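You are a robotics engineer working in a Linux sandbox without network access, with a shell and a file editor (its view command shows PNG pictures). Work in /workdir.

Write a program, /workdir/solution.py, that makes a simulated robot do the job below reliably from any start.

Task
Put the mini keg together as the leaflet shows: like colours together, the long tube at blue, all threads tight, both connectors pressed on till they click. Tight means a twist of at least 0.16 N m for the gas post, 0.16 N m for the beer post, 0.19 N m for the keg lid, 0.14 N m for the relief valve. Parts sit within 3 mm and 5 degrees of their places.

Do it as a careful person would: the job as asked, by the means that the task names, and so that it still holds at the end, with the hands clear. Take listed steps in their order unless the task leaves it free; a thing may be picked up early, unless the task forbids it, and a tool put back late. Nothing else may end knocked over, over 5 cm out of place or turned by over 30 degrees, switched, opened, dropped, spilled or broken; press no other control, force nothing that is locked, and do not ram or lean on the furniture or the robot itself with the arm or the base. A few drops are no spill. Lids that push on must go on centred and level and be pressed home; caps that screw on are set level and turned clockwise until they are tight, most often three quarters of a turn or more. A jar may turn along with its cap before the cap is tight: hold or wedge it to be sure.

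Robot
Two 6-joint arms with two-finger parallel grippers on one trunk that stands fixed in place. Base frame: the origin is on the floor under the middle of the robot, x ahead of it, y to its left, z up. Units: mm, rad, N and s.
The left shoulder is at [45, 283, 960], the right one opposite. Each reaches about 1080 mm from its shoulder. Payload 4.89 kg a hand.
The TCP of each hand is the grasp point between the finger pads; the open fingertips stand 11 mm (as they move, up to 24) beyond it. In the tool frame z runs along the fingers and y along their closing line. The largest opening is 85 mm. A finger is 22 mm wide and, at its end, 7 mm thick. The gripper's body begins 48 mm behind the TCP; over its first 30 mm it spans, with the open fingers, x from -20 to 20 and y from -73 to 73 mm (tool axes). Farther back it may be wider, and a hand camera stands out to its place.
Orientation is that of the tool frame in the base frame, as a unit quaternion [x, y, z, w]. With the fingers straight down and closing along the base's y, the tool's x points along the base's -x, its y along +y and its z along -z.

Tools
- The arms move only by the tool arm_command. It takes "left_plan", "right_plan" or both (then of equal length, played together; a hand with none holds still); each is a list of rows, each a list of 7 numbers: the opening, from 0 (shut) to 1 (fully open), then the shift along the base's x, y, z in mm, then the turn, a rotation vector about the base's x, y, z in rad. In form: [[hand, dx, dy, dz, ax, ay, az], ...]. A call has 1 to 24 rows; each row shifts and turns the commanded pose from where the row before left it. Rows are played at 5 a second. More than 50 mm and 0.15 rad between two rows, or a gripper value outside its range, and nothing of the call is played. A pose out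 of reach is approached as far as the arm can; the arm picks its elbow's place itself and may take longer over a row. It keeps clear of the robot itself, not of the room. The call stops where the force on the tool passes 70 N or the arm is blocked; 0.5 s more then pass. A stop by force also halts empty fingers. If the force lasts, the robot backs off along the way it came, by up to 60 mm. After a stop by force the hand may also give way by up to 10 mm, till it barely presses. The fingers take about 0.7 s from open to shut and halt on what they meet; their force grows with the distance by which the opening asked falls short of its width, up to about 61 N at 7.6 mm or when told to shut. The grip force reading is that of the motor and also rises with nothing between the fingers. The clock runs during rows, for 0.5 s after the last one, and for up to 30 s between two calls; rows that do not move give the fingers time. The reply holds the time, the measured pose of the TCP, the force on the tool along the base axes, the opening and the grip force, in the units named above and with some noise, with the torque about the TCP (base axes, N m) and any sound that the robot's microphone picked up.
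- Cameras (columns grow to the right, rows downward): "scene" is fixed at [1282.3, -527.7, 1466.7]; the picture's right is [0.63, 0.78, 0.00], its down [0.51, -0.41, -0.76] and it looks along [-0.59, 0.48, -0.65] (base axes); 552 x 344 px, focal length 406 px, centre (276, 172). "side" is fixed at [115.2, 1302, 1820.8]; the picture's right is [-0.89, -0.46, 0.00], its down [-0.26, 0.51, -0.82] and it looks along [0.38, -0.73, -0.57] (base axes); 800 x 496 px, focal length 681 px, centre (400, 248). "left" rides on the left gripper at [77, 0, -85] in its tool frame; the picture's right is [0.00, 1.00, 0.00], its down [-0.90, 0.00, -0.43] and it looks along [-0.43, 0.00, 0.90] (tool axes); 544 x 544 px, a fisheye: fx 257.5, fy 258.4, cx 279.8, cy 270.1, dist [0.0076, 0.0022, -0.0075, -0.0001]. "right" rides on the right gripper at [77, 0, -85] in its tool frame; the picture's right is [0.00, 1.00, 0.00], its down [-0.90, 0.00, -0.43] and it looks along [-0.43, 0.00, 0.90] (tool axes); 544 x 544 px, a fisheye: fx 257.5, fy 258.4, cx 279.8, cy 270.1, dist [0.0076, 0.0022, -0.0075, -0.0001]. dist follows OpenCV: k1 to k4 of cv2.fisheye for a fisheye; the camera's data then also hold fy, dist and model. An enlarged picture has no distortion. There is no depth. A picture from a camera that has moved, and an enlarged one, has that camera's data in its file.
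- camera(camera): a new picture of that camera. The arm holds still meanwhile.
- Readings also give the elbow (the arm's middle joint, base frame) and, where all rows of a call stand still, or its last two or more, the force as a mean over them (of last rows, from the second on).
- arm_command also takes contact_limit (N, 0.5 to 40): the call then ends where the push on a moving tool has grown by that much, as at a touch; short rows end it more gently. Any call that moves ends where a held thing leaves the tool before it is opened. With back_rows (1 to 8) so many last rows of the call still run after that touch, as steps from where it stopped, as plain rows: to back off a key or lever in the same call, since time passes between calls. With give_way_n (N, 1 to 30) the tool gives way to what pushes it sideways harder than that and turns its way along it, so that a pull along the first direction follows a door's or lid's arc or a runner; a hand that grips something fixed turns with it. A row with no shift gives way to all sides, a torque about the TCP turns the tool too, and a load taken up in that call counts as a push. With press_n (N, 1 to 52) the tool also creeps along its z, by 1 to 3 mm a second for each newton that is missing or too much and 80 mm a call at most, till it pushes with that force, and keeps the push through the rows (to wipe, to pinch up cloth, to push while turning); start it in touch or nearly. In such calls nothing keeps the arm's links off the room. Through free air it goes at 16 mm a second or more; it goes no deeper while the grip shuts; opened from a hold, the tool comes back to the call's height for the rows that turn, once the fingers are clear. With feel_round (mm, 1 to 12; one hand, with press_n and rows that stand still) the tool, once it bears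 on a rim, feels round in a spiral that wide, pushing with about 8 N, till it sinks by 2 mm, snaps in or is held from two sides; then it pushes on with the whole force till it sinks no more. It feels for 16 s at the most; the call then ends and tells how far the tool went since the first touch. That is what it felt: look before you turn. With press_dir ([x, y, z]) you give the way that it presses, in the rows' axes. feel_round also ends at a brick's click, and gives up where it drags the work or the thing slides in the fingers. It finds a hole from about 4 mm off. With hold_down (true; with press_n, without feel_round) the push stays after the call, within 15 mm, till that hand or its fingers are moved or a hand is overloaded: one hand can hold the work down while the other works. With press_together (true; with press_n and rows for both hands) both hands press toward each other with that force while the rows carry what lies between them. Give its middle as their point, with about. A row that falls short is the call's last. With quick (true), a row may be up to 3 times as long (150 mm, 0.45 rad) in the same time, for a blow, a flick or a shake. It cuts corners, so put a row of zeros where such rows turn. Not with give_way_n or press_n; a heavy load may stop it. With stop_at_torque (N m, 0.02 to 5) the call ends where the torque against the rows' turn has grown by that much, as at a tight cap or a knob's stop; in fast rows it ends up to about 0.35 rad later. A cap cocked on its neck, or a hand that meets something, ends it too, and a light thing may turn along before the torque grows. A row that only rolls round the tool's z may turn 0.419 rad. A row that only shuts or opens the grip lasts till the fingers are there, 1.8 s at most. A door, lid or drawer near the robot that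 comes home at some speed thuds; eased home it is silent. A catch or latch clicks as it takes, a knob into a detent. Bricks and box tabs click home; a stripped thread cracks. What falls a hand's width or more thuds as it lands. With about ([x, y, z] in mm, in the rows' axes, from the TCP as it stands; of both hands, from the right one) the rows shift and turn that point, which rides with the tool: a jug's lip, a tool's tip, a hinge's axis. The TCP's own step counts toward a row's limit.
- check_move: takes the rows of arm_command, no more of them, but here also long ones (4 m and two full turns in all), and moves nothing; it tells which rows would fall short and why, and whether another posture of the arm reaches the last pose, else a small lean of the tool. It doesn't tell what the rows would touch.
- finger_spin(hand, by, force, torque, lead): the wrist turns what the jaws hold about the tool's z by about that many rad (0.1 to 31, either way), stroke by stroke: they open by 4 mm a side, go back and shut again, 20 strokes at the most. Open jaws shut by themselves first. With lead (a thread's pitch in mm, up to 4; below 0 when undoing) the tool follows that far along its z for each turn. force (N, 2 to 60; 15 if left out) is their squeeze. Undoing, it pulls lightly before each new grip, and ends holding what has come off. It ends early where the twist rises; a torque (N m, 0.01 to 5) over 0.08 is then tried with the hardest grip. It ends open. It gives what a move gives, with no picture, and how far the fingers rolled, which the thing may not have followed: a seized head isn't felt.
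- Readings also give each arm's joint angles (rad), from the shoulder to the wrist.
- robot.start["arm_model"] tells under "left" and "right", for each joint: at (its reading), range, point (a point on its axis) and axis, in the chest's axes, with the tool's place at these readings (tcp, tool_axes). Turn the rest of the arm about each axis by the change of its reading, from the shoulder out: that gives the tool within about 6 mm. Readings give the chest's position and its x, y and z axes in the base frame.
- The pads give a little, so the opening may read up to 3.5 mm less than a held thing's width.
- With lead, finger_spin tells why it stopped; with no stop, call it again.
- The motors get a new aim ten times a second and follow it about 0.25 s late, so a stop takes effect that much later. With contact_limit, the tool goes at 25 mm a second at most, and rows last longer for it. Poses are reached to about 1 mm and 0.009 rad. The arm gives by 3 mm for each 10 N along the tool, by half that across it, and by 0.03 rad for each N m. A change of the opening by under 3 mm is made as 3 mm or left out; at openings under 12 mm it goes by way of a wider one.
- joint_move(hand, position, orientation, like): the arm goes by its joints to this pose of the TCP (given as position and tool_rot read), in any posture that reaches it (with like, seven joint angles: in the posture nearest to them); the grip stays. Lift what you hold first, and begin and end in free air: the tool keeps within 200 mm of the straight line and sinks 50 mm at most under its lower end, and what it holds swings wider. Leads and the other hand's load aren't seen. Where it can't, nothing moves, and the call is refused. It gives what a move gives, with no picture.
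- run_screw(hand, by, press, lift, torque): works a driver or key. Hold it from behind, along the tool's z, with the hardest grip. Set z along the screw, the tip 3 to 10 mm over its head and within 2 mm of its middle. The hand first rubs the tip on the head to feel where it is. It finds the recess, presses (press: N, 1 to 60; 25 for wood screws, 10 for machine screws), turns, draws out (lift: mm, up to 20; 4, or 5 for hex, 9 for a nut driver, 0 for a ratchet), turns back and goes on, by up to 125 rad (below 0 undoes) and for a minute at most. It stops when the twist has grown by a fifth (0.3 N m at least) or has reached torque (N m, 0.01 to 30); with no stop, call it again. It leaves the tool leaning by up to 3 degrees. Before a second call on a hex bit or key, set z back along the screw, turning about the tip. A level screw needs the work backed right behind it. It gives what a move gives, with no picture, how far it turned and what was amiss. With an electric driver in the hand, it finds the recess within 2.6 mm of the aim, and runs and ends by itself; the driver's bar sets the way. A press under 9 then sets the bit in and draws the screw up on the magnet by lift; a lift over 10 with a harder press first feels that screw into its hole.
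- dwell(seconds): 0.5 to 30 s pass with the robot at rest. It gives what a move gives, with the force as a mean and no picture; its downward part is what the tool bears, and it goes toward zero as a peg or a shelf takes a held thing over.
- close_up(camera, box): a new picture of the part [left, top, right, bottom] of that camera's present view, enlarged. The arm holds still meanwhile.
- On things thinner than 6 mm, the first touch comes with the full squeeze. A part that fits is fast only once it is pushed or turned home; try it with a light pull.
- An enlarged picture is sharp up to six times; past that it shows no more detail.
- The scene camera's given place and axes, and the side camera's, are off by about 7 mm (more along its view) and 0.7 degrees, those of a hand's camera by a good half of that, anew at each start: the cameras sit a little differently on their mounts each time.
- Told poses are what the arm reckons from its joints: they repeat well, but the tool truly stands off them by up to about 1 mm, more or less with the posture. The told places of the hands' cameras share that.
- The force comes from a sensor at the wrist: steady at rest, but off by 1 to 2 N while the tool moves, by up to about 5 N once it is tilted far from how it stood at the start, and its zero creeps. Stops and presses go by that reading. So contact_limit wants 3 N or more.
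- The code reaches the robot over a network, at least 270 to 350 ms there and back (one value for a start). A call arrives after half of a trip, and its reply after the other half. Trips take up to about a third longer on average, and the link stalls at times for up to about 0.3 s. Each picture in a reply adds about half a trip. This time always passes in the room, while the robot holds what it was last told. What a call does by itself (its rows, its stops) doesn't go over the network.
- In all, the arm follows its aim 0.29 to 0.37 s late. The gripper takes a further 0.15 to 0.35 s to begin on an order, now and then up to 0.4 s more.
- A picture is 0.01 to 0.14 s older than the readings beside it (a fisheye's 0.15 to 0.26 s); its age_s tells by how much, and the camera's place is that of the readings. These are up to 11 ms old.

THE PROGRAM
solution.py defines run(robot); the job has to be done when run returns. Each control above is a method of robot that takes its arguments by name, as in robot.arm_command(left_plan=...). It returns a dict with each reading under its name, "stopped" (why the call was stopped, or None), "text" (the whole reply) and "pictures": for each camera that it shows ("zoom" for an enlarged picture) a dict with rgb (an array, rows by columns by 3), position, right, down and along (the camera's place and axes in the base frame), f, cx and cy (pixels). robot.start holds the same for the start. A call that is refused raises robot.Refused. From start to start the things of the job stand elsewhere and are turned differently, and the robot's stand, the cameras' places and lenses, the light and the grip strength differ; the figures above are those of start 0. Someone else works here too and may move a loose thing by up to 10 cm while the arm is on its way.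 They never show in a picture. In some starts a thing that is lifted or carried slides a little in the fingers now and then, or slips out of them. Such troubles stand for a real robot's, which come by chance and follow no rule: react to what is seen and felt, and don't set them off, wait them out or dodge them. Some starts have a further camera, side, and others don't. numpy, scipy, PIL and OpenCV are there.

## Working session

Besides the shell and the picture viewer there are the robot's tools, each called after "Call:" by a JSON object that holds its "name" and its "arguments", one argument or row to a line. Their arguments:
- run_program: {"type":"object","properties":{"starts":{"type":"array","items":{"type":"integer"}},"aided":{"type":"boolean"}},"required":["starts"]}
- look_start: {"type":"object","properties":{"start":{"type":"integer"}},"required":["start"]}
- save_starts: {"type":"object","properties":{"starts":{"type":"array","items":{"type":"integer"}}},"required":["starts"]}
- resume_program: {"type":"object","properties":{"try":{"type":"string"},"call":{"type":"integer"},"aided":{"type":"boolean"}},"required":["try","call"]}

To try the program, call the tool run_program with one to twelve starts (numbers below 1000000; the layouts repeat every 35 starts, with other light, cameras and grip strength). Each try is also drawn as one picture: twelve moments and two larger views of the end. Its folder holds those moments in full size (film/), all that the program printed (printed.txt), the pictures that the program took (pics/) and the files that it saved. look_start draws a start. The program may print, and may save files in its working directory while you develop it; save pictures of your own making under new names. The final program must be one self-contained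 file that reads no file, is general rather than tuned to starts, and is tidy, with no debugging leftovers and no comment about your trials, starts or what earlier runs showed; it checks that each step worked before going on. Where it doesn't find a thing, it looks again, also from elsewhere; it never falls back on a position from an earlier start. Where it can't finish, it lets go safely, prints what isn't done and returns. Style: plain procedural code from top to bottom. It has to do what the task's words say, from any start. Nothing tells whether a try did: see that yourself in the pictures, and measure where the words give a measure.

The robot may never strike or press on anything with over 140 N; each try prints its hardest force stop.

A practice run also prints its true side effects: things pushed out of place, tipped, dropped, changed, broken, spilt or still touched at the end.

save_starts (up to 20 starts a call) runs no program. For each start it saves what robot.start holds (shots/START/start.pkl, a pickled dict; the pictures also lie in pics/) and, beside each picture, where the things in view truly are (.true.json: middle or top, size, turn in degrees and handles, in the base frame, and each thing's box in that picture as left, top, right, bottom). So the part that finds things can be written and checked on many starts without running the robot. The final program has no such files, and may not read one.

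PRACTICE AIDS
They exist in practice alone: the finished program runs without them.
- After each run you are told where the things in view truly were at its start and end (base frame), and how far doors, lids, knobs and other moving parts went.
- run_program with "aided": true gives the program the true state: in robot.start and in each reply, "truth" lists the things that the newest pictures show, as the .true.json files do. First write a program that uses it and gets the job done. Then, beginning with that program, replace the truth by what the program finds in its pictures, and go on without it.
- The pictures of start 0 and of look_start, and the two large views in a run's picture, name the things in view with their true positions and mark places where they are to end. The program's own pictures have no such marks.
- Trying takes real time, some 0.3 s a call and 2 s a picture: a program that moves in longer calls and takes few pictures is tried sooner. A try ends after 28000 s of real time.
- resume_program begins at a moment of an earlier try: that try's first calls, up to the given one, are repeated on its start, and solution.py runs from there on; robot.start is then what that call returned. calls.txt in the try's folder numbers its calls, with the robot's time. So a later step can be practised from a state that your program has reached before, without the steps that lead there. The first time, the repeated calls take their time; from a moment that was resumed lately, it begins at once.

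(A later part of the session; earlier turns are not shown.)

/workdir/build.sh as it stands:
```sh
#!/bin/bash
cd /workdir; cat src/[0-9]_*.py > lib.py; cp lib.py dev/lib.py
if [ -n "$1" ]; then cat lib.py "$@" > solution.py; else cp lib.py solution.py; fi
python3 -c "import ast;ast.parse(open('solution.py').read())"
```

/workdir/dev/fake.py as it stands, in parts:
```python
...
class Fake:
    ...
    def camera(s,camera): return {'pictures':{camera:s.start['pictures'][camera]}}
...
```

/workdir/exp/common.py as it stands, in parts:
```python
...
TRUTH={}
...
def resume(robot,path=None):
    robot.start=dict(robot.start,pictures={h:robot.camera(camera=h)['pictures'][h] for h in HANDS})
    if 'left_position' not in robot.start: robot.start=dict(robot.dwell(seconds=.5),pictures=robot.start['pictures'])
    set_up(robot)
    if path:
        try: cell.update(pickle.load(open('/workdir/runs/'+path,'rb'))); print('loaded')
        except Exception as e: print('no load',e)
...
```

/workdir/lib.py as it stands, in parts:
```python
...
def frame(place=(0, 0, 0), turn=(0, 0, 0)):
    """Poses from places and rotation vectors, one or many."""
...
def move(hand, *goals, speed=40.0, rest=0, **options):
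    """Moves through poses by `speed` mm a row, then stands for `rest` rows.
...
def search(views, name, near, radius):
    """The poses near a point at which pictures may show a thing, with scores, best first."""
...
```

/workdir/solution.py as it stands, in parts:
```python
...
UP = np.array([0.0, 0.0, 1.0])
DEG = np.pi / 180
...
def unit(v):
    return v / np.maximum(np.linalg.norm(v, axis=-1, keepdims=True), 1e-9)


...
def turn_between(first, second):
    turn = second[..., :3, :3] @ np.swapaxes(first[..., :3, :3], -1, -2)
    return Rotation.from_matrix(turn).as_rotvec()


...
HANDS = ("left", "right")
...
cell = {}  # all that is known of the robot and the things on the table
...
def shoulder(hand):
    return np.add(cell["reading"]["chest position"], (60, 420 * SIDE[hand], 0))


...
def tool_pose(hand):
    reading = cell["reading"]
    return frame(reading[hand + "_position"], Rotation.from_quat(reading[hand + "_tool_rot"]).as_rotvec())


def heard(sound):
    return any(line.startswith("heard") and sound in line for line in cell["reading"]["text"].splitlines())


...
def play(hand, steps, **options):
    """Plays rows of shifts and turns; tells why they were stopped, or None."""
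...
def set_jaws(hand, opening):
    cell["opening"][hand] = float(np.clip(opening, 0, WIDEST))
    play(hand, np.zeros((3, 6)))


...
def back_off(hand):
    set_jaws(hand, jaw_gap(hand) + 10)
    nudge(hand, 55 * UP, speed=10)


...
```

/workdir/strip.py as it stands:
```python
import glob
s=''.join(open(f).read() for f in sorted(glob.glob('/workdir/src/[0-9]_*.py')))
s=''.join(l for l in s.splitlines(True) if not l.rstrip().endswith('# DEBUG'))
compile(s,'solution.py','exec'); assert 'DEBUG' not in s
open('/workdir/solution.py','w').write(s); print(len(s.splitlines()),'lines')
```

```bash
cd /workdir && python3 strip.py && cmp solution.py dev/sol_051.py; grep -E "poppet" runs/052_start198/log.txt | grep -E "TRUE|on seat" | head -12; python3 - <<'EOF'
L=[l.split() for l in open('/workdir/runs/051_start203/calls.txt') if l[0].isdigit()]
t0=0;out=[]
for l in L:
    n,t,k=int(l[0]),float(l[1]),l[3]
    out.append((f'[{n}]' if n%20==0 else '')+('P' if k=='close_up' else ('SPIN' if k=='finger_spin' else '')+f'{t-t0:.1f}'))
    t0=t
print(' '.join(out))
EOF
grep -E "pressed|^[a-z ]+ [0-9]+ [0-9.]+$" runs/052_start203/log.txt | tr '\n' ';'
```

```text
2375 lines
  on seat gas poppet 0.35 [ 0.11  0.2  -0.06] 0.39 [-0.55  0.63 11.6 ] 0.1 149.8
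  TRUE poppet2 [-46.32 -35.2  166.  ] 0 273.0 [11. 41.] keg [583.0, -500.0, 817.0] -156.0 call 172
  on seat beer poppet 0.33 [0.53 0.26 0.27] 0.37 [ 0.33 -0.27 11.58] 0.1 29.9
  TRUE poppet2 [ 45.97 -36.89 166.  ] 0 135.0 [11. 41.] keg [583.0, -500.0, 817.0] -156.0 call 227
  on seat gas poppet 0.2 [ 0.5   0.47 -0.13] 0.31 [-1.37  0.33 11.87] 2.6 0.0
  on seat beer poppet 0.29 [ 0.09 -0.09  0.26] 0.35 [ 0.66  0.   11.56] 0.6 -0.0
  TRUE poppet2 [ 45.97 -36.89 166.  ] 0 135.0 [11. 41.] keg [583.0, -500.0, 817.0] -156.0 call 268
2.4 2.4 1.5 P 2.7 1.5 P 4.3 2.4 1.5 P 3.0 1.5 P 5.6 P 3.3 P 3.2 [20]P 2.5 P 4.7 3.2 P 2.9 P 2.9 P 2.5 P 4.0 P 3.1 P 3.0 P 6.1 3.7 [40]P 4.7 P 7.6 P 2.8 P 7.6 P 4.4 P 5.6 P 3.9 P 6.7 P 3.7 P 10.4 [60]3.6 P 4.8 P 7.1 P 3.8 P 7.0 P 4.0 P 8.1 P 3.5 P 6.6 P 3.5 P [80]3.3 P 3.5 P 4.7 5.9 1.9 P 3.0 1.5 1.4 2.3 2.6 P 6.5 P 2.1 P 2.5 2.2 [100]P P 2.0 2.8 1.4 2.1 2.1 2.6 P 3.4 P 5.6 3.7 P 4.7 P 6.1 5.8 3.6 P [120]2.8 1.4 1.4 2.2 2.7 P 7.6 5.7 2.7 P 2.1 P 3.8 2.2 P P 1.9 3.0 5.8 3.1 [140]2.1 2.1 2.1 P 3.5 P 5.6 3.7 P 4.8 P 10.1 5.8 P 3.0 1.5 1.5 2.2 2.8 P [160]6.3 3.2 P 2.1 P 2.1 2.3 P P 1.9 2.9 1.8 2.1 2.0 2.0 P 3.6 P 5.9 3.6 [180]P 4.9 P 3.6 5.8 1.2 P 3.1 1.3 2.2 2.5 P 6.2 P 2.0 P 2.1 2.3 P P [200]1.9 1.5 1.4 2.7 2.0 2.1 2.0 2.1 P 3.5 P 5.1 4.4 P 3.7 P 4.3 P 3.1 P [220]6.1 5.9 2.8 P 3.2 1.4 1.5 2.2 2.6 P 6.5 3.4 P 2.1 P 2.2 2.2 P P 2.0 [240]5.9 1.8 2.0 2.1 2.1 P 3.4 P 5.6 3.7 P 3.6 P 3.9 P 3.0 P 6.0 5.9 2.7 [260]P 3.1 1.5 1.4 3.0 2.7 P 6.6 1.6 P 2.1 P 2.3 2.2 P P 2.0 5.8 2.7 1.9 [280]2.0 2.1 P 3.5 P 6.6 4.2 P P 2.2 3.5 SPIN67.1 5.3 2.2 2.6 1.6 1.6 1.7 3.0 3.1 [300]3.0 3.1 3.0 3.0 3.0 2.9 3.1 3.0 3.5 3.9 1.5 1.7 1.6 1.7 1.6 1.6 1.4 1.7 1.4 1.6 [320]1.6 1.6 1.5 2.6 2.2 2.2 P 4.3 P 6.4 P P 2.0 1.5 1.4 3.4 SPIN66.7 5.0 2.2 2.6 [340]1.6 1.6 1.7 3.2 3.1 3.0 3.0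 3.0 3.2 3.0 3.1 1.6 1.6 1.6 1.8 1.7 1.6 1.6 1.6 1.6 [360]1.7 1.4 2.5 2.2 2.3 P 4.6 P 5.1 P 3.9 P 6.4 5.5 P 3.1 1.4 2.9 2.6 P [380]5.9 P 2.1 P 2.3 2.3 P P 2.1 1.5 1.4 1.9 18.4 2.8 2.1 2.3 P 5.5 P 7.8 [400]P P 2.1 1.4 2.4 SPIN67.9 5.2 2.2 2.6 1.7 1.6 1.6 3.0 3.0 3.2 3.0 3.0 3.1 2.9 3.1 [420]3.0 1.6 1.6 1.6 1.6 1.6 1.7 1.6 1.6 1.4 2.4 2.2 2.3 P 4.7 P 5.8 3.3 P 3.9 [440]P 7.4 3.2 P 3.1 1.4 2.6 2.6 P 6.3 2.1 P 2.1 P 2.1 2.2 P P 2.0 1.5 [460]1.4 2.6 2.0 2.1 2.7 P 3.6 P 6.2 P P 1.9 1.4 1.6 2.1 SPIN68.2 5.4 2.3 2.6 1.6 [480]1.7 1.6 3.0 3.1 3.0 3.0 3.0 3.1 3.2 3.0 3.4 3.0 1.7 1.5 1.7 1.4 1.6 1.4 1.6 1.7 [500]1.4 1.6 1.4 2.5 2.2 2.3 P 4.3 P 5.1 3.6 P 4.9 P 6.1 6.0 2.6 P 3.0 1.4 [520]1.5 2.2 2.6 P 6.6 P 3.3 P 2.4 2.2 P P 2.2 3.6 1.8 2.0 2.2 P 3.5 P [540]6.8 P P 2.4 1.4 1.4 2.7 2.2 5.3 3.5 3.5 3.4 3.4 1.5 2.4 2.2 2.9 P 3.5 P [560]6.6 3.1 P 3.1 P 5.8 5.8 1.5 P 2.9 1.4 2.8 2.7 P 6.6 1.4 P 2.2 P 2.4 [580]2.2 P P 2.2 1.5 1.4 1.4 3.4 2.0 2.1 2.1 P 3.4 P 7.9 P P 2.4 2.6 2.2 [600]3.0 3.4 3.4 2.9 2.2 2.3 P 4.1 P 5.6 3.5 P 4.0 P 5.5 4.9 P 3.5 P 6.6
short tube 79 182.4;long tube 110 243.7;gas poppet 144 326.0;beer poppet 177 396.5;gas post 217 481.1;beer post 256 567.7;lid 381 974.5;valve 455 1198.2;gas connector 526 1417.1;  pressed 15 False;  pressed 28 False;  pressed 38 False;  pressed 45 False;  pressed 52 False;  pressed 15 False;  pressed 28 False;  pressed 38 False;  pressed 45 False;  pressed 52 False;  pressed 15 False;  pressed 28 False;  pressed 38 False;  pressed 45 False;  pressed 52 False;  pressed 15 False;  pressed 28 False;  pressed 38 False;  pressed 45 False;  pressed 52 False;  pressed 15 False;  pressed 28 False;  pressed 38 False;  pressed 45 False;  pressed 52 True;beer connector 656 1723.8;  pressed 15 False;  pressed 28 True;
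```

```bash
cd /workdir && python3 - <<'EOF'
import re,glob,collections
# largest forces seen in replies of all logged runs, by kind of call
rows=[]
for f in glob.glob('/workdir/runs/04[035]_start*/calls.log')+glob.glob('/workdir/runs/052_start*/calls.log'):
    for l in open(f):
        m=re.search(r' f\[(\S+) (\S+) (\S+)\]',l)
        if m:
            F=sum(float(x)**2 for x in m.groups())**.5
            if F>30 and 'press_n' not in l: rows.append((F,f.split('/')[3],l.strip()[:230]))
        if re.search(r'force (on the tool )?pass|by force|70 N',l): print('STOP',f.split('/')[3],l[:260])
for r in sorted(rows,reverse=True)[:10]: print(round(r[0]),*r[1:])
EOF
```

```text
(no output)
```

```bash
cd /workdir; awk '$1>=548 && $1<=660' runs/052_start203/calls.log | grep -E "press_n|o13|o39|o3[0-9]" | cut -c1-250 | sed -E 's/arm_c //; s/\[0\. 0\. 0\.\] \[0\. 0\. 0\.\]//' | head -70; grep -A40 "^gas connector 526" runs/052_start203/log.txt | grep -v pressed | cut -c1-200
```

```text
560 1497.8 l x11 o39.0 [ 7.5 11.3 -52.4] [-0.16 0.26 -1.12] -> p[771.5 70.1 990.5] f[-0.78 0.2 0.27] t[-0.03 -0.15 -0.03] w40.8 j0.19
563 1500.9 {contact_limit: 10} l x2 o39.0 [ 0.5 -1.3 -3.4] [0. 0. 0.] -> p[771.9 68.7 987.4] f[-0.5 0.0 0.4] t[0.01 -0.07 -0.03] w40.8 j0.20
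564 1503.5 {contact_limit: 6} l x8 o39.0 [ 0. 0. -31.3] [0. 0. 0.] -> p[772.1 68.5 955.7] f[-0.8 0.2 0.6] t[-0.02 -0.11 -0.03] w40.8 j0.20
565 1505.8 l x3 o13.0  -> p[772.1 68.4 956.0] f[-0.72 0.06 0.65] t[-0.06 -0.08 -0.04] w26.0 j0.20
566 1511.3 l x22 o13.0 [0. 0. 0.] [-0. -0.01 2.81] -> p[770.7 68.8 956.8] f[-3.8 1.8 1.5] t[0.05 0.14 -0.06] w26.0 j3.01
567 1514.6 {press_n: 15} l x12 o13.0  -> p[771.2 68.6 954.7] f[-5.07 1.28 12.95] t[-0.01 0.14 -0.05] w26.0 j3.01
568 1518.0 {press_n: 28} l x12 o13.0  -> p[771.8 68.1 952.8] f[-5.46 1.22 25.94] t[-0.06 0.06 -0.07] w26.0 j3.01
569 1521.5 {press_n: 38} l x12 o13.0  -> p[771.8 68.1 952.5] f[-7.47 1.89 37.15] t[-0.02 0.0 -0.06] w26.0 j3.01
570 1525.0 {press_n: 45} l x12 o13.0  -> p[771.9 68.0 952.6] f[-8.5 2.27 43.98] t[0.01 0.0 -0.09] w26.0 j3.01
571 1528.4 {press_n: 52} l x12 o13.0  -> p[772.0 68.0 952.2] f[-9.75 2.77 51.27] t[0.05 -0.03 -0.08] w26.0 j3.01
572 1531.3 l x3 o36.0  -> p[771.9 68.0 952.3] f[-0.32 0.27 0.19] t[-0.04 -0.06 -0.04] w35.6 j3.02
573 1533.5 l x6 o36.0 [ 0. 0. 55.] [0. 0. 0.] -> p[772.5 68.6 978.9] f[-0.1 0.2 -0.1] t[-0.01 0.0 -0.06] w35.6 j3.01
574 1536.4 l x9 o36.0 [-35.8 -31.3 54.2] [ 0.51 -0.1 -0.66] -> p[736.5 37.5 1033.1] f[0.12 1.21 -0.04] t[-0.1 0.02 -0.07] w35.6 j2.52
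576 1540.2 l x11 o36.0 [ 16.2 108. -22.7] [-1.12 0.2 0.27] -> p[753.1 145.4 1010.0] f[2.34 -1.44 1.98] t[0.28 0.3 -0.28] w35.6 j2.34
579 1548.6 l x23 o39.0 [ 17.6 -75.5 -20.7] [ 0.69 -0.79 -2.55] -> p[769.5 69.6 989.2] f[-0.39 0.58 0.2] t[-0.03 -0.05 -0.04] w38.8 j-0.12
582 1551.8 {contact_limit: 10} l x2 o39.0 [ 2.5 -1.3 -3.9] [0. 0. 0.] -> p[772.3 68.2 985.2] f[-0.8 0.1 0.8] t[-0.01 -0.12 -0.03] w38.8 j-0.12
583 1554.4 {contact_limit: 6} l x8 o39.0 [ 0. 0. -31.3] [0. 0. 0.] -> p[772.2 68.3 953.8] f[-0.7 0.0 0.5] t[0.01 -0.09 -0.02] w38.8 j-0.12
584 1556.4 l x3 o13.0  -> p[772.3 68.3 954.1] f[-0.47 0.18 0.65] t[-0.03 -0.09 -0.03] w26.0 j-0.12
585 1557.9 l x2 o13.0 [0. 0. 0.] [-0. 0. -0.02] -> p[772.3 68.3 954.1] f[-0.4 0.4 0.8] t[0.0 -0.07 0.08] w26.0 j-0.13
586 1561.3 {press_n: 15} l x12 o13.0  -> p[772.2 68.3 954.0] f[-2.71 1.68 14.15] t[-0.02 0.04 0.0] w26.0 j-0.13
587 1564.7 {press_n: 28} l x12 o13.0  -> p[772.2 68.4 953.9] f[-5.16 2.9 26.56] t[-0.06 0.02 -0.01] w26.0 j-0.13
588 1568.1 {press_n: 38} l x12 o13.0  -> p[772.5 68.3 953.1] f[-7.0 3.69 36.82] t[-0.01 0.03 0.04] w26.0 j-0.13
589 1571.5 {press_n: 45} l x12 o13.0  -> p[772.4 68.5 951.5] f[-5.56 3.12 43.8] t[-0.08 0.06 -0.02] w26.0 j-0.13
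590 1575.0 {press_n: 52} l x12 o13.0  -> p[772.4 68.5 951.1] f[-6.91 3.72 51.36] t[-0.07 0.04 -0.03] w26.0 j-0.13
591 1577.8 l x3 o36.0  -> p[772.3 68.5 951.2] f[-0.37 0.09 0.91] t[0.01 -0.02 -0.04] w35.6 j-0.13
592 1580.1 l x6 o36.0 [ 0. 0. 55.] [0. 0. 0.] -> p[771.9 68.6 978.2] f[-0.3 0.5 0.1] t[-0.05 -0.05 -0.04] w35.6 j-0.13
593 1582.3 l x6 o36.0 [ 6.5 46.4 54.8] [-0.5 -0.08 0.03] -> p[778.0 114.7 1033.3] f[1.4 -0.92 1.56] t[0.15 0.21 -0.17] w35.6 j-0.30
595 1586.8 l x14 o36.0 [-12.2 -57.1 9.6] [0.62 0.14 1.42] -> p[766.1 57.1 1042.5] f[-0.32 0.88 0.17] t[-0.08 -0.03 -0.05] w35.6 j1.43
598 1593.2 l x14 o39.0 [ 6.5 11.9 -54.5] [-0.13 0.31 -1.49] -> p[772.3 69.6 988.0] f[-0.57 0.3 0.49] t[-0.03 -0.1 -0.04] w38.8 j-0.17
601 1596.5 {contact_limit: 10} l x2 o39.0 [ 0.1 -1.2 -4. ] [0. 0. 0.] -> p[772.6 68.1 984.4] f[-0.9 0.4 0.2] t[-0.05 -0.13 -0.04] w38.8 j-0.17
602 1599.1 {contact_limit: 6} l x8 o39.0 [ 0. 0. -31.3] [0. 0. 0.] -> p[772.7 68.0 953.0] f[-0.2 0.6 0.7] t[-0.09 -0.03 -0.04] w38.8 j-0.17
603 1601.3 l x3 o13.0  -> p[772.8 68.1 953.4] f[-0.19 1.04 0.9] t[-0.04 -0.11 -0.04] w26.0 j-0.17
604 1602.7 l x2 o13.0 [0. 0. 0.] [ 0. -0. 0.04] -> p[772.7 68.2 953.4] f[-1.1 1.2 0.4] t[-0.11 -0.16 -0.28] w26.0 j-0.14
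605 1606.1 {press_n: 15} l x12 o13.0  -> p[772.6 68.2 953.3] f[-2.94 1.84 14.18] t[-0.05 -0.07 -0.09] w26.0 j-0.14
606 1609.5 {press_n: 28} l x12 o13.0  -> p[772.6 68.1 953.2] f[-4.87 2.64 26.78] t[0.0 -0.01 -0.09] w26.0 j-0.14
607 1612.9 {press_n: 38} l x12 o13.0  -> p[772.8 68.3 952.2] f[-6.92 3.34 36.66] t[0.0 -0.06 -0.06] w26.0 j-0.14
608 1616.3 {press_n: 45} l x12 o13.0  -> p[772.7 68.1 951.4] f[-8.41 3.48 44.29] t[0.08 -0.09 -0.07] w26.0 j-0.14
609 1619.7 {press_n: 52} l x12 o13.0  -> p[772.6 68.2 951.0] f[-7.25 2.98 51.31] t[0.08 -0.12 -0.09] w26.0 j-0.14
610 1622.6 l x3 o36.0  -> p[772.5 68.2 951.0] f[-0.86 0.01 0.73] t[-0.04 -0.12 -0.04] w35.6 j-0.14
611 1624.8 l x6 o36.0 [ 0. 0. 55.] [0. 0. 0.] -> p[772.8 67.8 978.0] f[-0.7 0.5 -0.1] t[-0.07 -0.11 -0.05] w35.6 j-0.14
612 1627.2 l x6 o36.0 [ 6.1 47.3 55. ] [-0.5 -0.08 0.02] -> p[777.6 115.5 1033.6] f[1.52 -1.24 1.53] t[0.24 0.23 -0.18] w35.6 j-0.30
614 1631.6 l x14 o36.0 [-11.3 -57.8 9.3] [0.62 0.14 1.42] -> p[767.8 57.6 1042.3] f[-0.42 0.81 0.35] t[-0.05 -0.07 -0.06] w35.6 j1.42
617 1637.7 l x13 o39.0 [ 4.6 11.5 -54.9] [-0.14 0.3 -1.47] -> p[771.9 68.7 987.8] f[-0.48 0.29 0.59] t[-0.04 -0.11 -0.03] w38.8 j-0.15
620 1640.8 {contact_limit: 10} l x2 o39.0 [ 0.9 -0.6 -4.3] [0. 0. 0.] -> p[773.0 68.3 983.8] f[-0.8 0.4 1.0] t[-0.05 -0.11 -0.02] w38.8 j-0.15
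621 1643.4 {contact_limit: 6} l x8 o39.0 [ 0. 0. -31.3] [0. 0. 0.] -> p[773.0 68.1 951.7] f[-0.2 0.1 0.5] t[-0.01 -0.03 -0.02] w38.8 j-0.15
622 1645.8 l x3 o13.0  -> p[773.0 68.2 952.1] f[-0.31 0.59 0.6] t[-0.02 -0.08 -0.04] w26.0 j-0.15
623 1647.2 l x2 o13.0 [0. 0. 0.] [-0. -0. 0.01] -> p[773.0 68.2 952.1] f[-0.4 0.8 0.1] t[-0.06 -0.08 -0.14] w26.0 j-0.14
624 1650.6 {press_n: 15} l x12 o13.0  -> p[772.9 68.2 952.0] f[-2.63 1.54 14.23] t[0.02 0.04 -0.07] w26.0 j-0.14
625 1654.0 {press_n: 28} l x12 o13.0  -> p[772.9 68.3 951.8] f[-4.67 2.51 26.83] t[-0.01 0.07 -0.07] w26.0 j-0.14
626 1657.4 {press_n: 38} l x12 o13.0  -> p[773.0 68.3 950.9] f[-6.75 3.34 36.66] t[0.06 0.02 -0.05] w26.0 j-0.14
627 1660.8 {press_n: 45} l x12 o13.0  -> p[773.0 68.3 950.7] f[-8.46 3.92 44.34] t[0.12 -0.02 -0.09] w26.0 j-0.14
628 1664.3 {press_n: 52} l x12 o13.0  -> p[773.0 68.3 950.2] f[-9.75 4.45 51.2] t[0.14 0.0 -0.08] w26.0 j-0.14
629 1667.2 l x3 o36.0  -> p[773.0 68.3 950.3] f[-0.34 0.09 0.41] t[-0.01 -0.05 -0.03] w35.6 j-0.14
630 1669.3 l x6 o36.0 [ 0. 0. 55.] [0. 0. 0.] -> p[772.6 67.9 976.4] f[-0.5 -0.1 0.3] t[0.02 -0.08 -0.05] w35.6 j-0.14
631 1671.8 l x6 o36.0 [ 6.6 46.9 56.7] [-0.5 -0.08 0.03] -> p[779.5 114.8 1033.9] f[1.5 -1.3 1.75] t[0.26 0.22 -0.16] w35.6 j-0.30
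633 1676.2 l x14 o36.0 [-12.8 -57.5 9. ] [0.62 0.14 1.42] -> p[766.4 56.7 1043.1] f[-0.62 0.96 0.26] t[-0.13 -0.1 -0.07] w35.6 j1.43
636 1682.2 l x13 o39.0 [ 6.6 12.2 -56.3] [-0.14 0.3 -1.46] -> p[773.0 69.0 987.2] f[-0.71 0.42 0.55] t[-0.08 -0.14 -0.03] w38.8 j-0.15
639 1685.3 {contact_limit: 10} l x2 o39.0 [ 0.4 -0.7 -4.3] [0. 0. 0.] -> p[773.2 69.0 983.3] f[-0.3 0.1 0.7] t[-0.01 -0.06 -0.03] w38.8 j-0.15
640 1686.8 {contact_limit: 10} l x2 o39.0 [ 0.1 -0.6 -0.4] [0. 0. 0.] -> p[773.2 67.5 982.2] f[-0.5 0.2 0.6] t[-0.01 -0.07 -0.03] w38.8 j-0.15
641 1688.2 {contact_limit: 10} l x2 o39.0 [0.1 0.9 0.7] [0. 0. 0.] -> p[773.7 68.5 983.3] f[-0.8 0.5 0.4] t[-0.06 -0.12 -0.03] w38.8 j-0.15
642 1690.9 {contact_limit: 6} l x8 o39.0 [ 0. 0. -31.3] [0. 0. 0.] -> p[773.4 68.6 951.5] f[-0.6 0.4 0.6] t[-0.05 -0.09 -0.01] w38.8 j-0.15
643 1692.9 l x3 o13.0  -> p[773.3 68.4 951.8] f[-0.83 -0.29 0.86] t[-0.03 -0.09 -0.03] w26.0 j-0.15
644 1694.3 l x2 o13.0 [0. 0. 0.] [-0. 0. 0.] -> p[773.3 68.4 951.8] f[-1.0 -0.6 1.0] t[-0.09 -0.09 -0.03] w26.0 j-0.15
645 1697.8 {press_n: 15} l x12 o13.0  -> p[773.2 68.4 951.7] f[-2.9 0.76 13.77] t[-0.06 -0.04 -0.04] w26.0 j-0.15
646 1701.2 {press_n: 28} l x12 o13.0  -> p[773.1 68.4 951.3] f[-5.16 1.8 26.4] t[-0.03 -0.08 -0.06] w26.0 j-0.15
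647 1704.6 {press_n: 38} l x12 o13.0  -> p[773.2 68.3 950.1] f[-7.27 2.63 36.58] t[0.01 -0.06 -0.04] w26.0 j-0.15
648 1708.1 {press_n: 45} l x12 o13.0  -> p[773.1 68.2 949.2] f[-8.82 3.32 44.17] t[0.03 0.0 -0.07] w26.0 j-0.15
649 1711.5 {press_n: 52} l x12 o13.0  -> p[772.6 68.7 941.8] f[-11.99 5.05 49.04] t[0.02 0.04 -0.05] w26.0 j-0.15 heard: snap
650 1714.4 l x3 o36.0  -> p[772.5 68.8 941.9] f[-0.38 0.14 0.95] t[-0.02 -0.02 -0.03] w35.6 j-0.15
651 1716.6 l x6 o36.0 [ 0. 0. 55.] [0. 0. 0.] -> p[773.0 68.5 968.5] f[-0.4 0.8 0.3] t[-0.1 -0.06 -0.05] w35.6 j-0.15
gas connector 526 1417.1
  inspect gas connector [np.float64(0.18)] 0.2 [819.68 300.32 763.57] -0.5
  plan left 55 31 0.6 True
  still there gas connector 0.26 1.0
  gripped gas connector 29.2 [-2.4, 2.7, 0.8] [0.34 0.62 0.9 ]
  in hand gas connector 0.24 0.24 [ 0.23 -0.28  0.22] [-0.24  0.53 -0.56] 0.4
  HELD TRUE [-9.18 -0.2  -3.38] tilt 94 92.5
  setting 1.2 54.56025620366739
  in hand gas connector 0.23 0.23 [-0.21 -0.13 -0.13] [-0.38 -1.22 -0.45] -1.3
  HELD TRUE [-10.42   0.69  -0.32] tilt 2 1.4
  keg 0.34 [ 0.01  0.45 -0.11]
  lowered gas connector True 33.5 [ 0.34  0.08 38.11] 0.5
  on seat gas connector 0.35 [0.54 0.6  0.18] 0.25 [ 0.4  -0.59 37.07] 0.6 -161.0
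  TRUE gas connector [-41.9  -46.02 198.  ] 1 198.0 [37. 79.] keg [785.0, 12.0, 817.0] -114.0 call 559
  keg 0.23 [ 0.74 -0.71  0.02]
  on seat gas connector 0.34 [-1.41  1.11  0.56] 0.21 [ 0.12 -0.59 34.7 ] 10.6 1.3
  TRUE gas connector [-45.78 -22.57 193.  ] 12 -1.0 [27. 79.] keg [785.0, 12.0, 817.0] -114.0 call 578
  keg 0.27 [ 1.23 -1.54 -0.01]
  on seat gas connector 0.37 [0.56 0.66 1.15] 0.26 [ 0.01 -0.73 33.39] 10.1 -2.0
  TRUE gas connector [-45.38 -23.37 193.  ] 11 -1.0 [27. 78.] keg [785.0, 12.0, 817.0] -115.0 call 597
  keg 0.29 [-0.08 -0.56 -0.01]
  on seat gas connector 0.37 [-0.04  0.66  0.98] 0.25 [ 0.18 -0.65 32.86] 8.8 -0.5
  TRUE gas connector [-44.95 -24.27 192.  ] 10 0.0 [27. 77.] keg [786.0, 12.0, 817.0] -115.0 call 616
  keg 0.27 [ 0.35 -1.01  0.07]
```

```bash
cd /workdir && python3 - <<'EOF'
import re,glob,collections
C=collections.Counter(); odd=[]
for f in sorted(glob.glob('/workdir/runs/0[345]*_start*/log.txt')):
    t=open(f).read(); seq=re.findall(r'pressed (\d+) (True|False)',t)
    run=f.split('/')[3]; k=0
    for F,ok in seq:
        k+=1
        if ok=='True':
            C[(int(F),k)]+=1
            if int(F)>=45 or k>3: odd.append((run,F,k))
            k=0
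    if k: odd.append((run,'none',k))
print(sorted(C.items())); print(odd)
EOF
```

```text
[((28, 2), 103), ((30, 2), 17), ((38, 3), 50), ((42, 3), 3), ((45, 4), 12), ((52, 4), 1), ((52, 5), 3), ((52, 10), 1), ((52, 25), 1)]
[('031_start28', '52', 4), ('032_start46', '45', 4), ('034_start76', '45', 4), ('036_start100', '45', 4), ('036_start101', '45', 4), ('036_start103', '45', 4), ('036_start108', '45', 4), ('036_start109', '45', 4), ('037_start119', '45', 4), ('038_start130', '52', 5), ('038_start133', '52', 10), ('040_start146', '52', 5), ('043_start156', '52', 5), ('043_start159', '45', 4), ('045_start164', '45', 4), ('045_start165', '45', 4), ('045_start167', '45', 4), ('052_start203', '52', 25)]
```

```bash
cd /workdir; cat > dev/z1.py <<'EOF'
import re,glob,numpy as np
np.set_printoptions(precision=1,suppress=True,linewidth=200)
rows=[]
def parse(l):
    g=lambda k:np.array([float(x) for x in re.search(r' '+k+r'\[([^\]]*)\]',l)[1].split()])
    return g('p'),g('f'),g('t')
for f in sorted(glob.glob('/workdir/runs/0[345]*_start*/calls.log')):
    L=[l for l in open(f) if ' -> p' in l]
    for i,l in enumerate(L):
        if '{press_n: 15}' in l and 'o13.0' in l:
            turn=float(re.findall(r'\[([^\]]*)\]',L[i-1])[1].split()[2]); p0,f0,t0=parse(L[i-2]); p1,f1,t1=parse(L[i-1])
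            zs=[];k=i
            while 'press_n' in L[k]:
                zs.append(parse(L[k])[0][2]-p0[2]); F=int(re.search(r'press_n: (\d+)',L[k])[1]); ok='snap' in L[k] or 'click' in L[k]; k+=1
            rows.append((F,ok,f.split('/')[3],turn,np.linalg.norm((p1-p0)[:2]),np.linalg.norm((f1-f0)[:2]),np.linalg.norm((parse(L[i])[1]-f0)[:2]),p0[2],np.array(zs)))
for F in (28,38,45,52):
    R=[r for r in rows if r[0]==F]; print(F,len(R),'turn',np.mean([abs(r[3]) for r in R]).round(2),'drift',np.mean([r[4] for r in R]).round(2),'side',np.mean([r[5] for r in R]).round(2),np.mean([r[6] for r in R]).round(2))
for r in rows:
    if r[0]>=45: print(*[round(x,1) if isinstance(x,float) else x for x in r])
print()
for r in [r for r in rows if r[0]<45][-14:]: print(*[round(x,1) if isinstance(x,float) else x for x in r])
EOF
python3 dev/z1.py
```

```text
28 103 turn 1.35 drift 0.39 side 1.11 2.68
38 50 turn 1.3 drift 0.37 side 0.95 2.25
45 12 turn 1.63 drift 0.54 side 1.3 3.33
52 11 turn 1.2 drift 0.41 side 1.61 3.48
52 True 031_start28 2.9 0.8 2.7 5.1 956.6 [ -6.3  -8.   -9.8 -14.2]
45 True 032_start46 0.5 0.0 0.2 1.9 957.3 [ -6.   -8.2  -9.9 -15.4]
45 True 034_start76 -2.5 0.5 0.5 3.4 955.8 [ -4.8  -6.1  -8.3 -14.9]
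45 True 036_start100 0.6 0.4 0.8 3.5 956.0 [ -5.3  -7.5  -9.5 -15. ]
45 True 036_start101 0.6 0.3 0.5 1.9 957.0 [ -6.1  -8.2  -9.9 -15.1]
45 True 036_start103 3.0 1.0 3.8 6.1 956.3 [ -6.   -8.3 -10.7 -14.2]
45 True 036_start108 -1.4 0.1 0.4 3.2 955.8 [ -5.8  -7.6  -9.2 -14.4]
45 True 036_start109 2.1 0.2 0.4 0.4 956.2 [ -5.9  -8.3  -9.5 -14.2]
45 True 037_start119 -2.6 1.1 3.1 5.0 956.0 [ -5.8  -7.   -9.3 -14. ]
52 True 038_start130 -1.0 0.3 0.4 2.5 956.2 [ -1.9  -7.7  -9.5  -9.8 -14.7]
52 False 038_start133 2.8 1.4 4.4 5.3 956.6 [ -1.5  -6.9  -8.   -8.3 -10. ]
52 True 038_start133 -0.0 0.0 1.0 1.9 949.6 [ 0.  -0.1 -1.9 -2.5 -7.5]
52 True 040_start146 -2.4 0.2 0.4 4.6 955.8 [ -6.   -7.4  -9.1  -9.4 -14.5]
52 True 043_start156 -1.2 0.1 3.6 4.0 956.7 [ -1.3  -7.4  -8.5 -10.  -15.3]
45 True 043_start159 -2.7 1.5 3.9 5.8 955.6 [ -5.2  -6.1  -8.4 -14.4]
45 True 045_start164 2.3 0.9 0.9 3.1 955.7 [ -5.8  -7.5  -9.1 -14. ]
45 True 045_start165 -0.8 0.2 0.7 3.2 956.0 [ -5.5  -7.2 -10.2 -14.9]
45 True 045_start167 -0.7 0.2 0.5 2.4 955.8 [ -5.7  -7.8  -9.2 -14.2]
52 False 052_start203 2.8 1.5 3.5 4.5 956.0 [-1.3 -3.2 -3.5 -3.4 -3.8]
52 False 052_start203 -0.0 0.0 0.2 2.7 954.1 [-0.1 -0.2 -1.  -2.6 -3. ]
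52 False 052_start203 0.0 0.1 0.9 2.9 953.4 [-0.1 -0.2 -1.2 -2.  -2.4]
52 False 052_start203 0.0 0.0 0.2 2.5 952.1 [-0.1 -0.3 -1.2 -1.4 -1.9]
52 True 052_start203 0.0 0.0 0.4 2.3 951.8 [ -0.1  -0.5  -1.7  -2.6 -10. ]

38 True 045_start166 2.1 0.9 1.0 3.1 956.6 [ -5.9  -8.  -14.1]
28 True 045_start166 0.8 0.1 0.1 2.2 956.4 [ -5.7 -12. ]
38 True 045_start167 -0.8 0.1 0.8 0.7 956.5 [ -5.8  -7.3 -14. ]
28 True 045_start168 2.9 0.7 4.8 5.4 951.3 [-1.8 -6.8]
28 True 045_start168 -1.4 0.3 0.2 2.8 956.4 [ -6.2 -12.6]
28 True 045_start169 0.2 0.1 0.2 2.3 956.3 [ -6.5 -12.8]
28 True 045_start169 2.9 0.2 0.2 2.0 956.1 [ -6.2 -12.4]
38 True 045_start170 -1.7 1.3 3.1 3.8 956.2 [ -5.9  -7.6 -14.3]
28 True 045_start170 0.5 0.0 0.2 3.7 956.6 [ -7.6 -13.7]
28 True 045_start171 0.8 0.1 0.6 2.5 956.9 [ -5.5 -12. ]
38 True 045_start171 0.5 0.4 1.1 3.1 956.3 [ -5.9  -7.9 -13.6]
38 True 052_start198 0.0 0.0 0.3 2.0 957.7 [ -6.8  -8.4 -15.7]
28 True 052_start198 -1.1 0.0 0.3 1.7 956.2 [ -6.5 -12. ]
28 True 052_start203 -1.2 0.4 0.4 4.3 956.4 [ -6.3 -11.7]
```

```bash
cd /workdir && cat exp/r7.py; ls runs/052_start203/cell*; sed -n 556,566p runs/052_start203/calls.txt; awk '$1>=555 && $1<=562' runs/052_start203/calls.log | cut -c1-120; cat > dev/z2.py <<'EOF'
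import re,glob,numpy as np
np.set_printoptions(precision=2,suppress=True,linewidth=200)
def parse(l):
    g=lambda k:np.array([float(x) for x in re.search(' '+k+r'\[([^\]]*)\]',l)[1].split()])
    return g('p'),g('f'),g('t')
out=[]
for f in sorted(glob.glob('/workdir/runs/0[345]*_start*/calls.log')):
    L=[l for l in open(f) if ' -> p' in l]
    for i,l in enumerate(L):
        if '{press_n: 15}' in l and 'o13.0' in l:
            p0,f0,_=parse(L[i-2]); _,f1,_=parse(L[i-1]); p,F,_=parse(l); s=1 if ' l x' in l else -1
            rad=p[:2]-(60,420*s); R=np.linalg.norm(rad); rad/=R; tan=np.array([-rad[1],rad[0]])*s
            d=(F-f1); j=float(re.search(r' j(\S+)',l)[1])
            out.append((R,d[:2]@rad/d[2],d[:2]@tan/d[2],p[2]-p0[2],j,(f1-f0)[:2]@rad,p0[2],f.split('/')[3]))
A=np.array([o[:7] for o in out])
for lo,hi in((500,650),(650,720),(720,780),(780,900)):
    B=A[(A[:,0]>lo)&(A[:,0]<=hi)]; print(lo,hi,len(B),B[:,1:3].mean(0),B[:,1:3].std(0))
for o in out:
    if o[3]>-4 and o[6]>954.5: print(np.array(o[:7]),o[7])
EOF
python3 dev/z2.py
```

```text
def main(robot):
    resume(robot,'043_start152/cell0306.pkl')
    cell['aim']={h:tool_pose(h) for h in HANDS}
    hand='left'; cell['opening'][hand]=41.4
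    def show(tag):
        robot.camera(camera='scene'); print(tag,[(n,TRUTH[n]['centre'],TRUTH[n]['yaw']) for n in('keg','gas post') if n in TRUTH],round(twist(hand),2))
    show('after spin')
    tool = tool_pose(hand)
    move(hand, tool @ about(2, -1 - posture(hand, tool)[0][3]), rest=2)
    set_jaws(hand, 15.4)
    play(hand, np.zeros((8, 6)), press_n=12, hold_down=True)
    show('held')
    for d in (3,4,4,4,4,4):
        play(hand,[np.append(np.zeros(3), -DEG * UP)] * d + [np.zeros(6)] * 2)
        show(d)
    cell["aim"][hand] = tool_pose(hand)
    back_off(hand)
def choose(r): return main
runs/052_start203/cell0079.pkl
runs/052_start203/cell0110.pkl
runs/052_start203/cell0144.pkl
runs/052_start203/cell0177.pkl
runs/052_start203/cell0211.pkl
runs/052_start203/cell0250.pkl
runs/052_start203/cell0291.pkl
runs/052_start203/cell0381.pkl
runs/052_start203/cell0413.pkl
runs/052_start203/cell0455.pkl
runs/052_start203/cell0487.pkl
runs/052_start203/cell0526.pkl
runs/052_start203/cell0559.pkl
runs/052_start203/cell0656.pkl
runs/052_start203/cell0689.pkl
runs/052_start203/cell0707.pkl
556 1487.6 s close_up
557 1491.1 s arm_command
558 1491.5 s close_up
559 1494.3 s camera
560 1497.8 s arm_command
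561 1498.1 s close_up
562 1498.7 s close_up
563 1500.9 s arm_command
564 1503.5 s arm_command
565 1505.8 s arm_command
566 1511.3 s arm_command
555 1487.2 arm_c l x5 o41.0 [ 8.5 28.9 54.5] [-0.01 -0.32 -0.1 ] -> p[803.8 156.4 991.7] f[2.08 -0.33 2.61] t[0.31 0.1 -
556 close {camera: left box: [208 166 350 308]}
557 1491.1 arm_c l x11 o41.0 [-39.3 -98.3 51.2] [ 1.07 -0.4 0.07] -> p[763.7 58.1 1043.5] f[-0.02 0.84 0.04] t[-0.04 0.0
558 close {camera: left box: [208 167 349 307]}
559 camer {camera: scene}
560 1497.8 arm_c l x11 o39.0 [ 7.5 11.3 -52.4] [-0.16 0.26 -1.12] -> p[771.5 70.1 990.5] f[-0.78 0.2 0.27] t[-0.03 -0.15
561 close {camera: left box: [211 225 344 358]}
562 close {camera: left box: [121 184 306 369]}
500 650 12 [-0.19 -0.04] [0.05 0.09]
650 720 4 [-0.14  0.03] [0.03 0.05]
720 780 34 [-0.18 -0.03] [0.13 0.07]
780 900 143 [-0.16 -0.01] [0.11 0.09]
[770.38  -0.25  -0.12  -2.2   -1.4   -0.21 956.  ] 036_start100
[784.19  -0.19  -0.02  -1.9    0.19  -0.08 956.2 ] 038_start130
[791.8   -0.08   0.05  -1.5    3.01  -4.34 956.6 ] 038_start133
[819.75  -0.08  -0.08  -1.3    0.05  -3.1  956.7 ] 043_start156
[799.48  -0.24  -0.04  -2.     0.47   0.74 956.1 ] 045_start165
[793.28  -0.08  -0.09  -1.3    3.01  -3.53 956.  ] 052_start203
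```

```bash
cd /workdir && cat > exp/r9.py <<'EOF'

VARIANT='A'
def main(robot):
    resume(robot,'052_start203/cell0559.pkl')
    cell['aim']={h:tool_pose(h) for h in HANDS}
    hand='left'; cell['opening'][hand]=13
    def show(tag):
        r=cell['reading']; robot.camera(camera='scene'); t=TRUTH['gas connector']
        print(tag,tool_pose(hand)[:3,3],(turn_between(T0,tool_pose(hand))/DEG).round(1),r.get(hand+'_mean force') or r[hand+'_wrist_force'],heard('snap'),r['stopped'],'| true',t['centre'],t['tilt'],t['yaw'],'keg',TRUTH['keg']['centre'],TRUTH['keg']['yaw'])
    T0=tool_pose(hand); show('start')
    inward=unit((shoulder(hand)-T0[:3,3])*(1,1,0))
    opts={}
    if 'A' in VARIANT: opts['give_way_n']=2
    if 'B' in VARIANT: opts['press_dir']=[float(x) for x in unit(0.1*inward-UP)]
    if 'C' in VARIANT:
        set_jaws(hand,39); show('open'); set_jaws(hand,13); show('shut')
    if 'D' in VARIANT:
        play(hand,np.zeros((5,6)),give_way_n=1); show('yield')
    for force in (15,28,38,45,52):
        play(hand,np.zeros((12,6)),press_n=force,**opts); c=heard('snap'); show(force)
        if c: break
    back_off(hand); show('end')
def choose(r): return main
EOF
./build.sh exp/common.py exp/r9.py
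```

```text
(no output)
```

Call:
{"name": "resume_program", "arguments": {
  "try": "052_start203",
  "call": 566,
  "aided": true
}}

```text
start 203: the program ran to its end; ended at 1535 s after 14 calls; force stops 0; side effects: none; picture: runs/053_start203/film.png
truly, at the start (base frame, mm): mini keg middle [783.0, 13.0, 817.0], turned -114.0 degrees; short dip tube middle [904.0, 233.0, 745.0], turned -147.0 degrees; poppet middle [791.0, 255.0, 754.0], turned -155.0 degrees; long dip tube middle [870.0, -310.0, 819.0], turned -90.0 degrees; poppet middle [780.0, -216.0, 754.0], turned -27.0 degrees; gas post middle [777.0, 359.0, 762.0], turned -50.0 degrees; gas connector middle [811.0, 300.0, 760.0], turned -158.0 degrees; beer post middle [870.0, -178.0, 756.0], turned 103.0 degrees; beer connector middle [668.0, -280.0, 760.0], turned -20.0 degrees; keg lid middle [695.0, 239.0, 761.0], turned -109.0 degrees; relief valve middle [665.0, -220.0, 762.0], turned -8.0 degrees; gas fitting board middle [799.0, 335.0, 753.0], turned -83.0 degrees; beer fitting board middle [780.0, -270.0, 762.0], turned -90.0 degrees
truly, at the end (base frame, mm): mini keg middle [785.0, 12.0, 817.0], turned -114.0 degrees; short dip tube middle [771.0, 68.0, 875.0], turned -95.0 degrees; poppet middle [771.0, 68.0, 906.0], turned 10.0 degrees; long dip tube middle [733.0, -15.0, 826.0], turned -16.0 degrees; poppet middle [733.0, -15.0, 906.0], turned -124.0 degrees; gas post middle [771.0, 69.0, 904.0], turned 95.0 degrees; gas connector middle [780.0, 64.0, 925.0], turned -115.0 degrees; beer post middle [733.0, -15.0, 903.0], turned -64.0 degrees; beer connector middle [668.0, -280.0, 760.0], turned -20.0 degrees; keg lid middle [810.0, 0.0, 896.0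], turned -108.0 degrees; relief valve middle [810.0, 0.0, 914.0], turned -139.0 degrees; gas fitting board middle [799.0, 335.0, 753.0], turned -83.0 degrees; mini keg leaflet middle [1097.0, 65.0, 873.0], turned -84.0 degrees; kitchen scale tare button middle [365.0, -664.0, 839.0], slid to -0.0 (shut 0.0, open 2.0); beer fitting board middle [780.0, -270.0, 762.0], turned -90.0 degrees; kitchen scale middle [420.0, -750.0, 829.0], turned 180.0 degrees
truly, parts that move: kitchen scale tare button slides from 0 (shut) to 2 (open) mm: -0 at the start, -0 to -0 on the way, -0 at the end
```

```bash
cd /workdir && cat $(ls -d runs/05*_start203 | tail -1)/log.txt
```

```text
loaded
start [770.7  69.1 956.9] [0. 0. 0.] [-3.8, 1.8, 1.5] False None | true [782.0, 64.0, 938.0] 5 -115.0 keg [785.0, 12.0, 817.0] -114.0
15 [770.4  68.9 950.3] [-0.1 -0.1  0.2] [-2.04, 0.97, 11.69] False None | true [781.0, 64.0, 931.0] 6 -114.0 keg [785.0, 12.0, 817.0] -114.0
28 [770.2  69.  948.5] [-0.1 -0.6  0.3] [-2.94, 1.13, 24.91] False None | true [781.0, 64.0, 929.0] 6 -114.0 keg [785.0, 12.0, 817.0] -114.0
38 [769.9  69.  948. ] [-0.4 -1.1  0.3] [-2.08, 0.99, 36.69] False None | true [781.0, 64.0, 929.0] 6 -114.0 keg [785.0, 12.0, 817.0] -114.0
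45 [769.   69.5 941.6] [-0.6 -1.4  0.3] [-2.38, 0.47, 42.32] True None | true [780.0, 64.0, 925.0] 2 -115.0 keg [785.0, 12.0, 817.0] -114.0
end [767.2  71.2 972.9] [-0.6 -0.1 -0.1] [0.0, 0.1, -0.3] False None | true [780.0, 64.0, 925.0] 1 -115.0 keg [785.0, 12.0, 817.0] -114.0
```

```bash
cd /workdir; sed -i "s/^VARIANT=.*/VARIANT='CA'/" exp/r9.py && ./build.sh exp/common.py exp/r9.py
```

```text
(no output)
```

Call:
{"name": "resume_program", "arguments": {
  "try": "052_start203",
  "call": 566,
  "aided": true
}}

```text
start 203: the program ran to its end; ended at 1537 s after 16 calls; force stops 0; side effects: none; picture: runs/054_start203/film.png
truly, at the start (base frame, mm): mini keg middle [783.0, 13.0, 817.0], turned -114.0 degrees; short dip tube middle [904.0, 233.0, 745.0], turned -147.0 degrees; poppet middle [791.0, 255.0, 754.0], turned -155.0 degrees; long dip tube middle [870.0, -310.0, 819.0], turned -90.0 degrees; poppet middle [780.0, -216.0, 754.0], turned -27.0 degrees; gas post middle [777.0, 359.0, 762.0], turned -50.0 degrees; gas connector middle [811.0, 300.0, 760.0], turned -158.0 degrees; beer post middle [870.0, -178.0, 756.0], turned 103.0 degrees; beer connector middle [668.0, -280.0, 760.0], turned -20.0 degrees; keg lid middle [695.0, 239.0, 761.0], turned -109.0 degrees; relief valve middle [665.0, -220.0, 762.0], turned -8.0 degrees; gas fitting board middle [799.0, 335.0, 753.0], turned -83.0 degrees; beer fitting board middle [780.0, -270.0, 762.0], turned -90.0 degrees
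truly, at the end (base frame, mm): mini keg middle [785.0, 12.0, 817.0], turned -114.0 degrees; gas post middle [771.0, 69.0, 904.0], turned 95.0 degrees; gas connector middle [780.0, 64.0, 925.0], turned -115.0 degrees; beer post middle [733.0, -15.0, 903.0], turned -64.0 degrees; beer connector middle [668.0, -280.0, 760.0], turned -20.0 degrees; keg lid middle [810.0, 0.0, 896.0], turned -108.0 degrees; relief valve middle [810.0, 0.0, 914.0], turned -139.0 degrees; gas fitting board middle [799.0, 335.0, 753.0], turned -83.0 degrees; mini keg leaflet middle [1097.0, 65.0, 873.0], turned -84.0 degrees; kitchen scale tare button middle [365.0, -664.0, 839.0], slid to -0.0 (shut 0.0, open 2.0); beer fitting board middle [780.0, -270.0, 762.0], turned -90.0 degrees; kitchen scale middle [420.0, -750.0, 829.0], turned 180.0 degrees; sponge middle [660.0, -690.0, 836.0], turned 0.0 degrees
truly, parts that move: kitchen scale tare button slides from 0 (shut) to 2 (open) mm: -0 at the start, -0 to -0 on the way, -0 at the end
```

```bash
cd /workdir && cat $(ls -d runs/05*_start203 | tail -1)/log.txt
```

```text
loaded
start [770.7  69.1 956.9] [0. 0. 0.] [-3.8, 1.8, 1.5] False None | true [782.0, 64.0, 938.0] 5 -115.0 keg [785.0, 12.0, 817.0] -114.0
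open [771.7  68.4 955.9] [0. 0. 0.] [-0.97, 0.68, 0.92] False None | true [782.0, 64.0, 938.0] 5 -114.0 keg [785.0, 12.0, 817.0] -114.0
shut [771.7  68.4 955.9] [0. 0. 0.] [-0.34, 0.5, 0.75] False None | true [782.0, 64.0, 938.0] 5 -114.0 keg [785.0, 12.0, 817.0] -114.0
15 [771.5  68.5 953.3] [-0.2 -0.3 -0. ] [-2.02, 0.88, 12.67] False None | true [781.0, 64.0, 935.0] 5 -115.0 keg [785.0, 12.0, 817.0] -114.0
28 [770.8  68.7 947.8] [-0.3 -0.8  0.1] [-2.53, 1.12, 24.71] False None | true [781.0, 64.0, 930.0] 5 -115.0 keg [785.0, 12.0, 817.0] -114.0
38 [770.   69.3 942. ] [-0.6 -1.3 -0. ] [-2.2, 0.47, 35.11] True None | true [780.0, 64.0, 925.0] 2 -115.0 keg [785.0, 12.0, 817.0] -114.0
end [769.2  70.3 976.5] [-0.2 -0.3 -0.1] [-0.6, 0.5, 0.1] False None | true [780.0, 64.0, 925.0] 2 -115.0 keg [785.0, 12.0, 817.0] -114.0
```

```bash
cd /workdir; python3 - <<'EOF'
s=open('/workdir/exp/r9.py').read()
s=s.replace("VARIANT='CA'","VARIANT='TA'").replace("    if 'D' in VARIANT:","""    if 'T' in VARIANT:
        turned=frame(T0[:3,3],2.81*UP)@frame(-T0[:3,3])@T0
        move(hand,turned,rest=1,give_way_n=1.5); T0=turned; show('turned')
    if 'D' in VARIANT:""")
open('/workdir/exp/r9.py','w').write(s)
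EOF
./build.sh exp/common.py exp/r9.py
```

```text
(no output)
```

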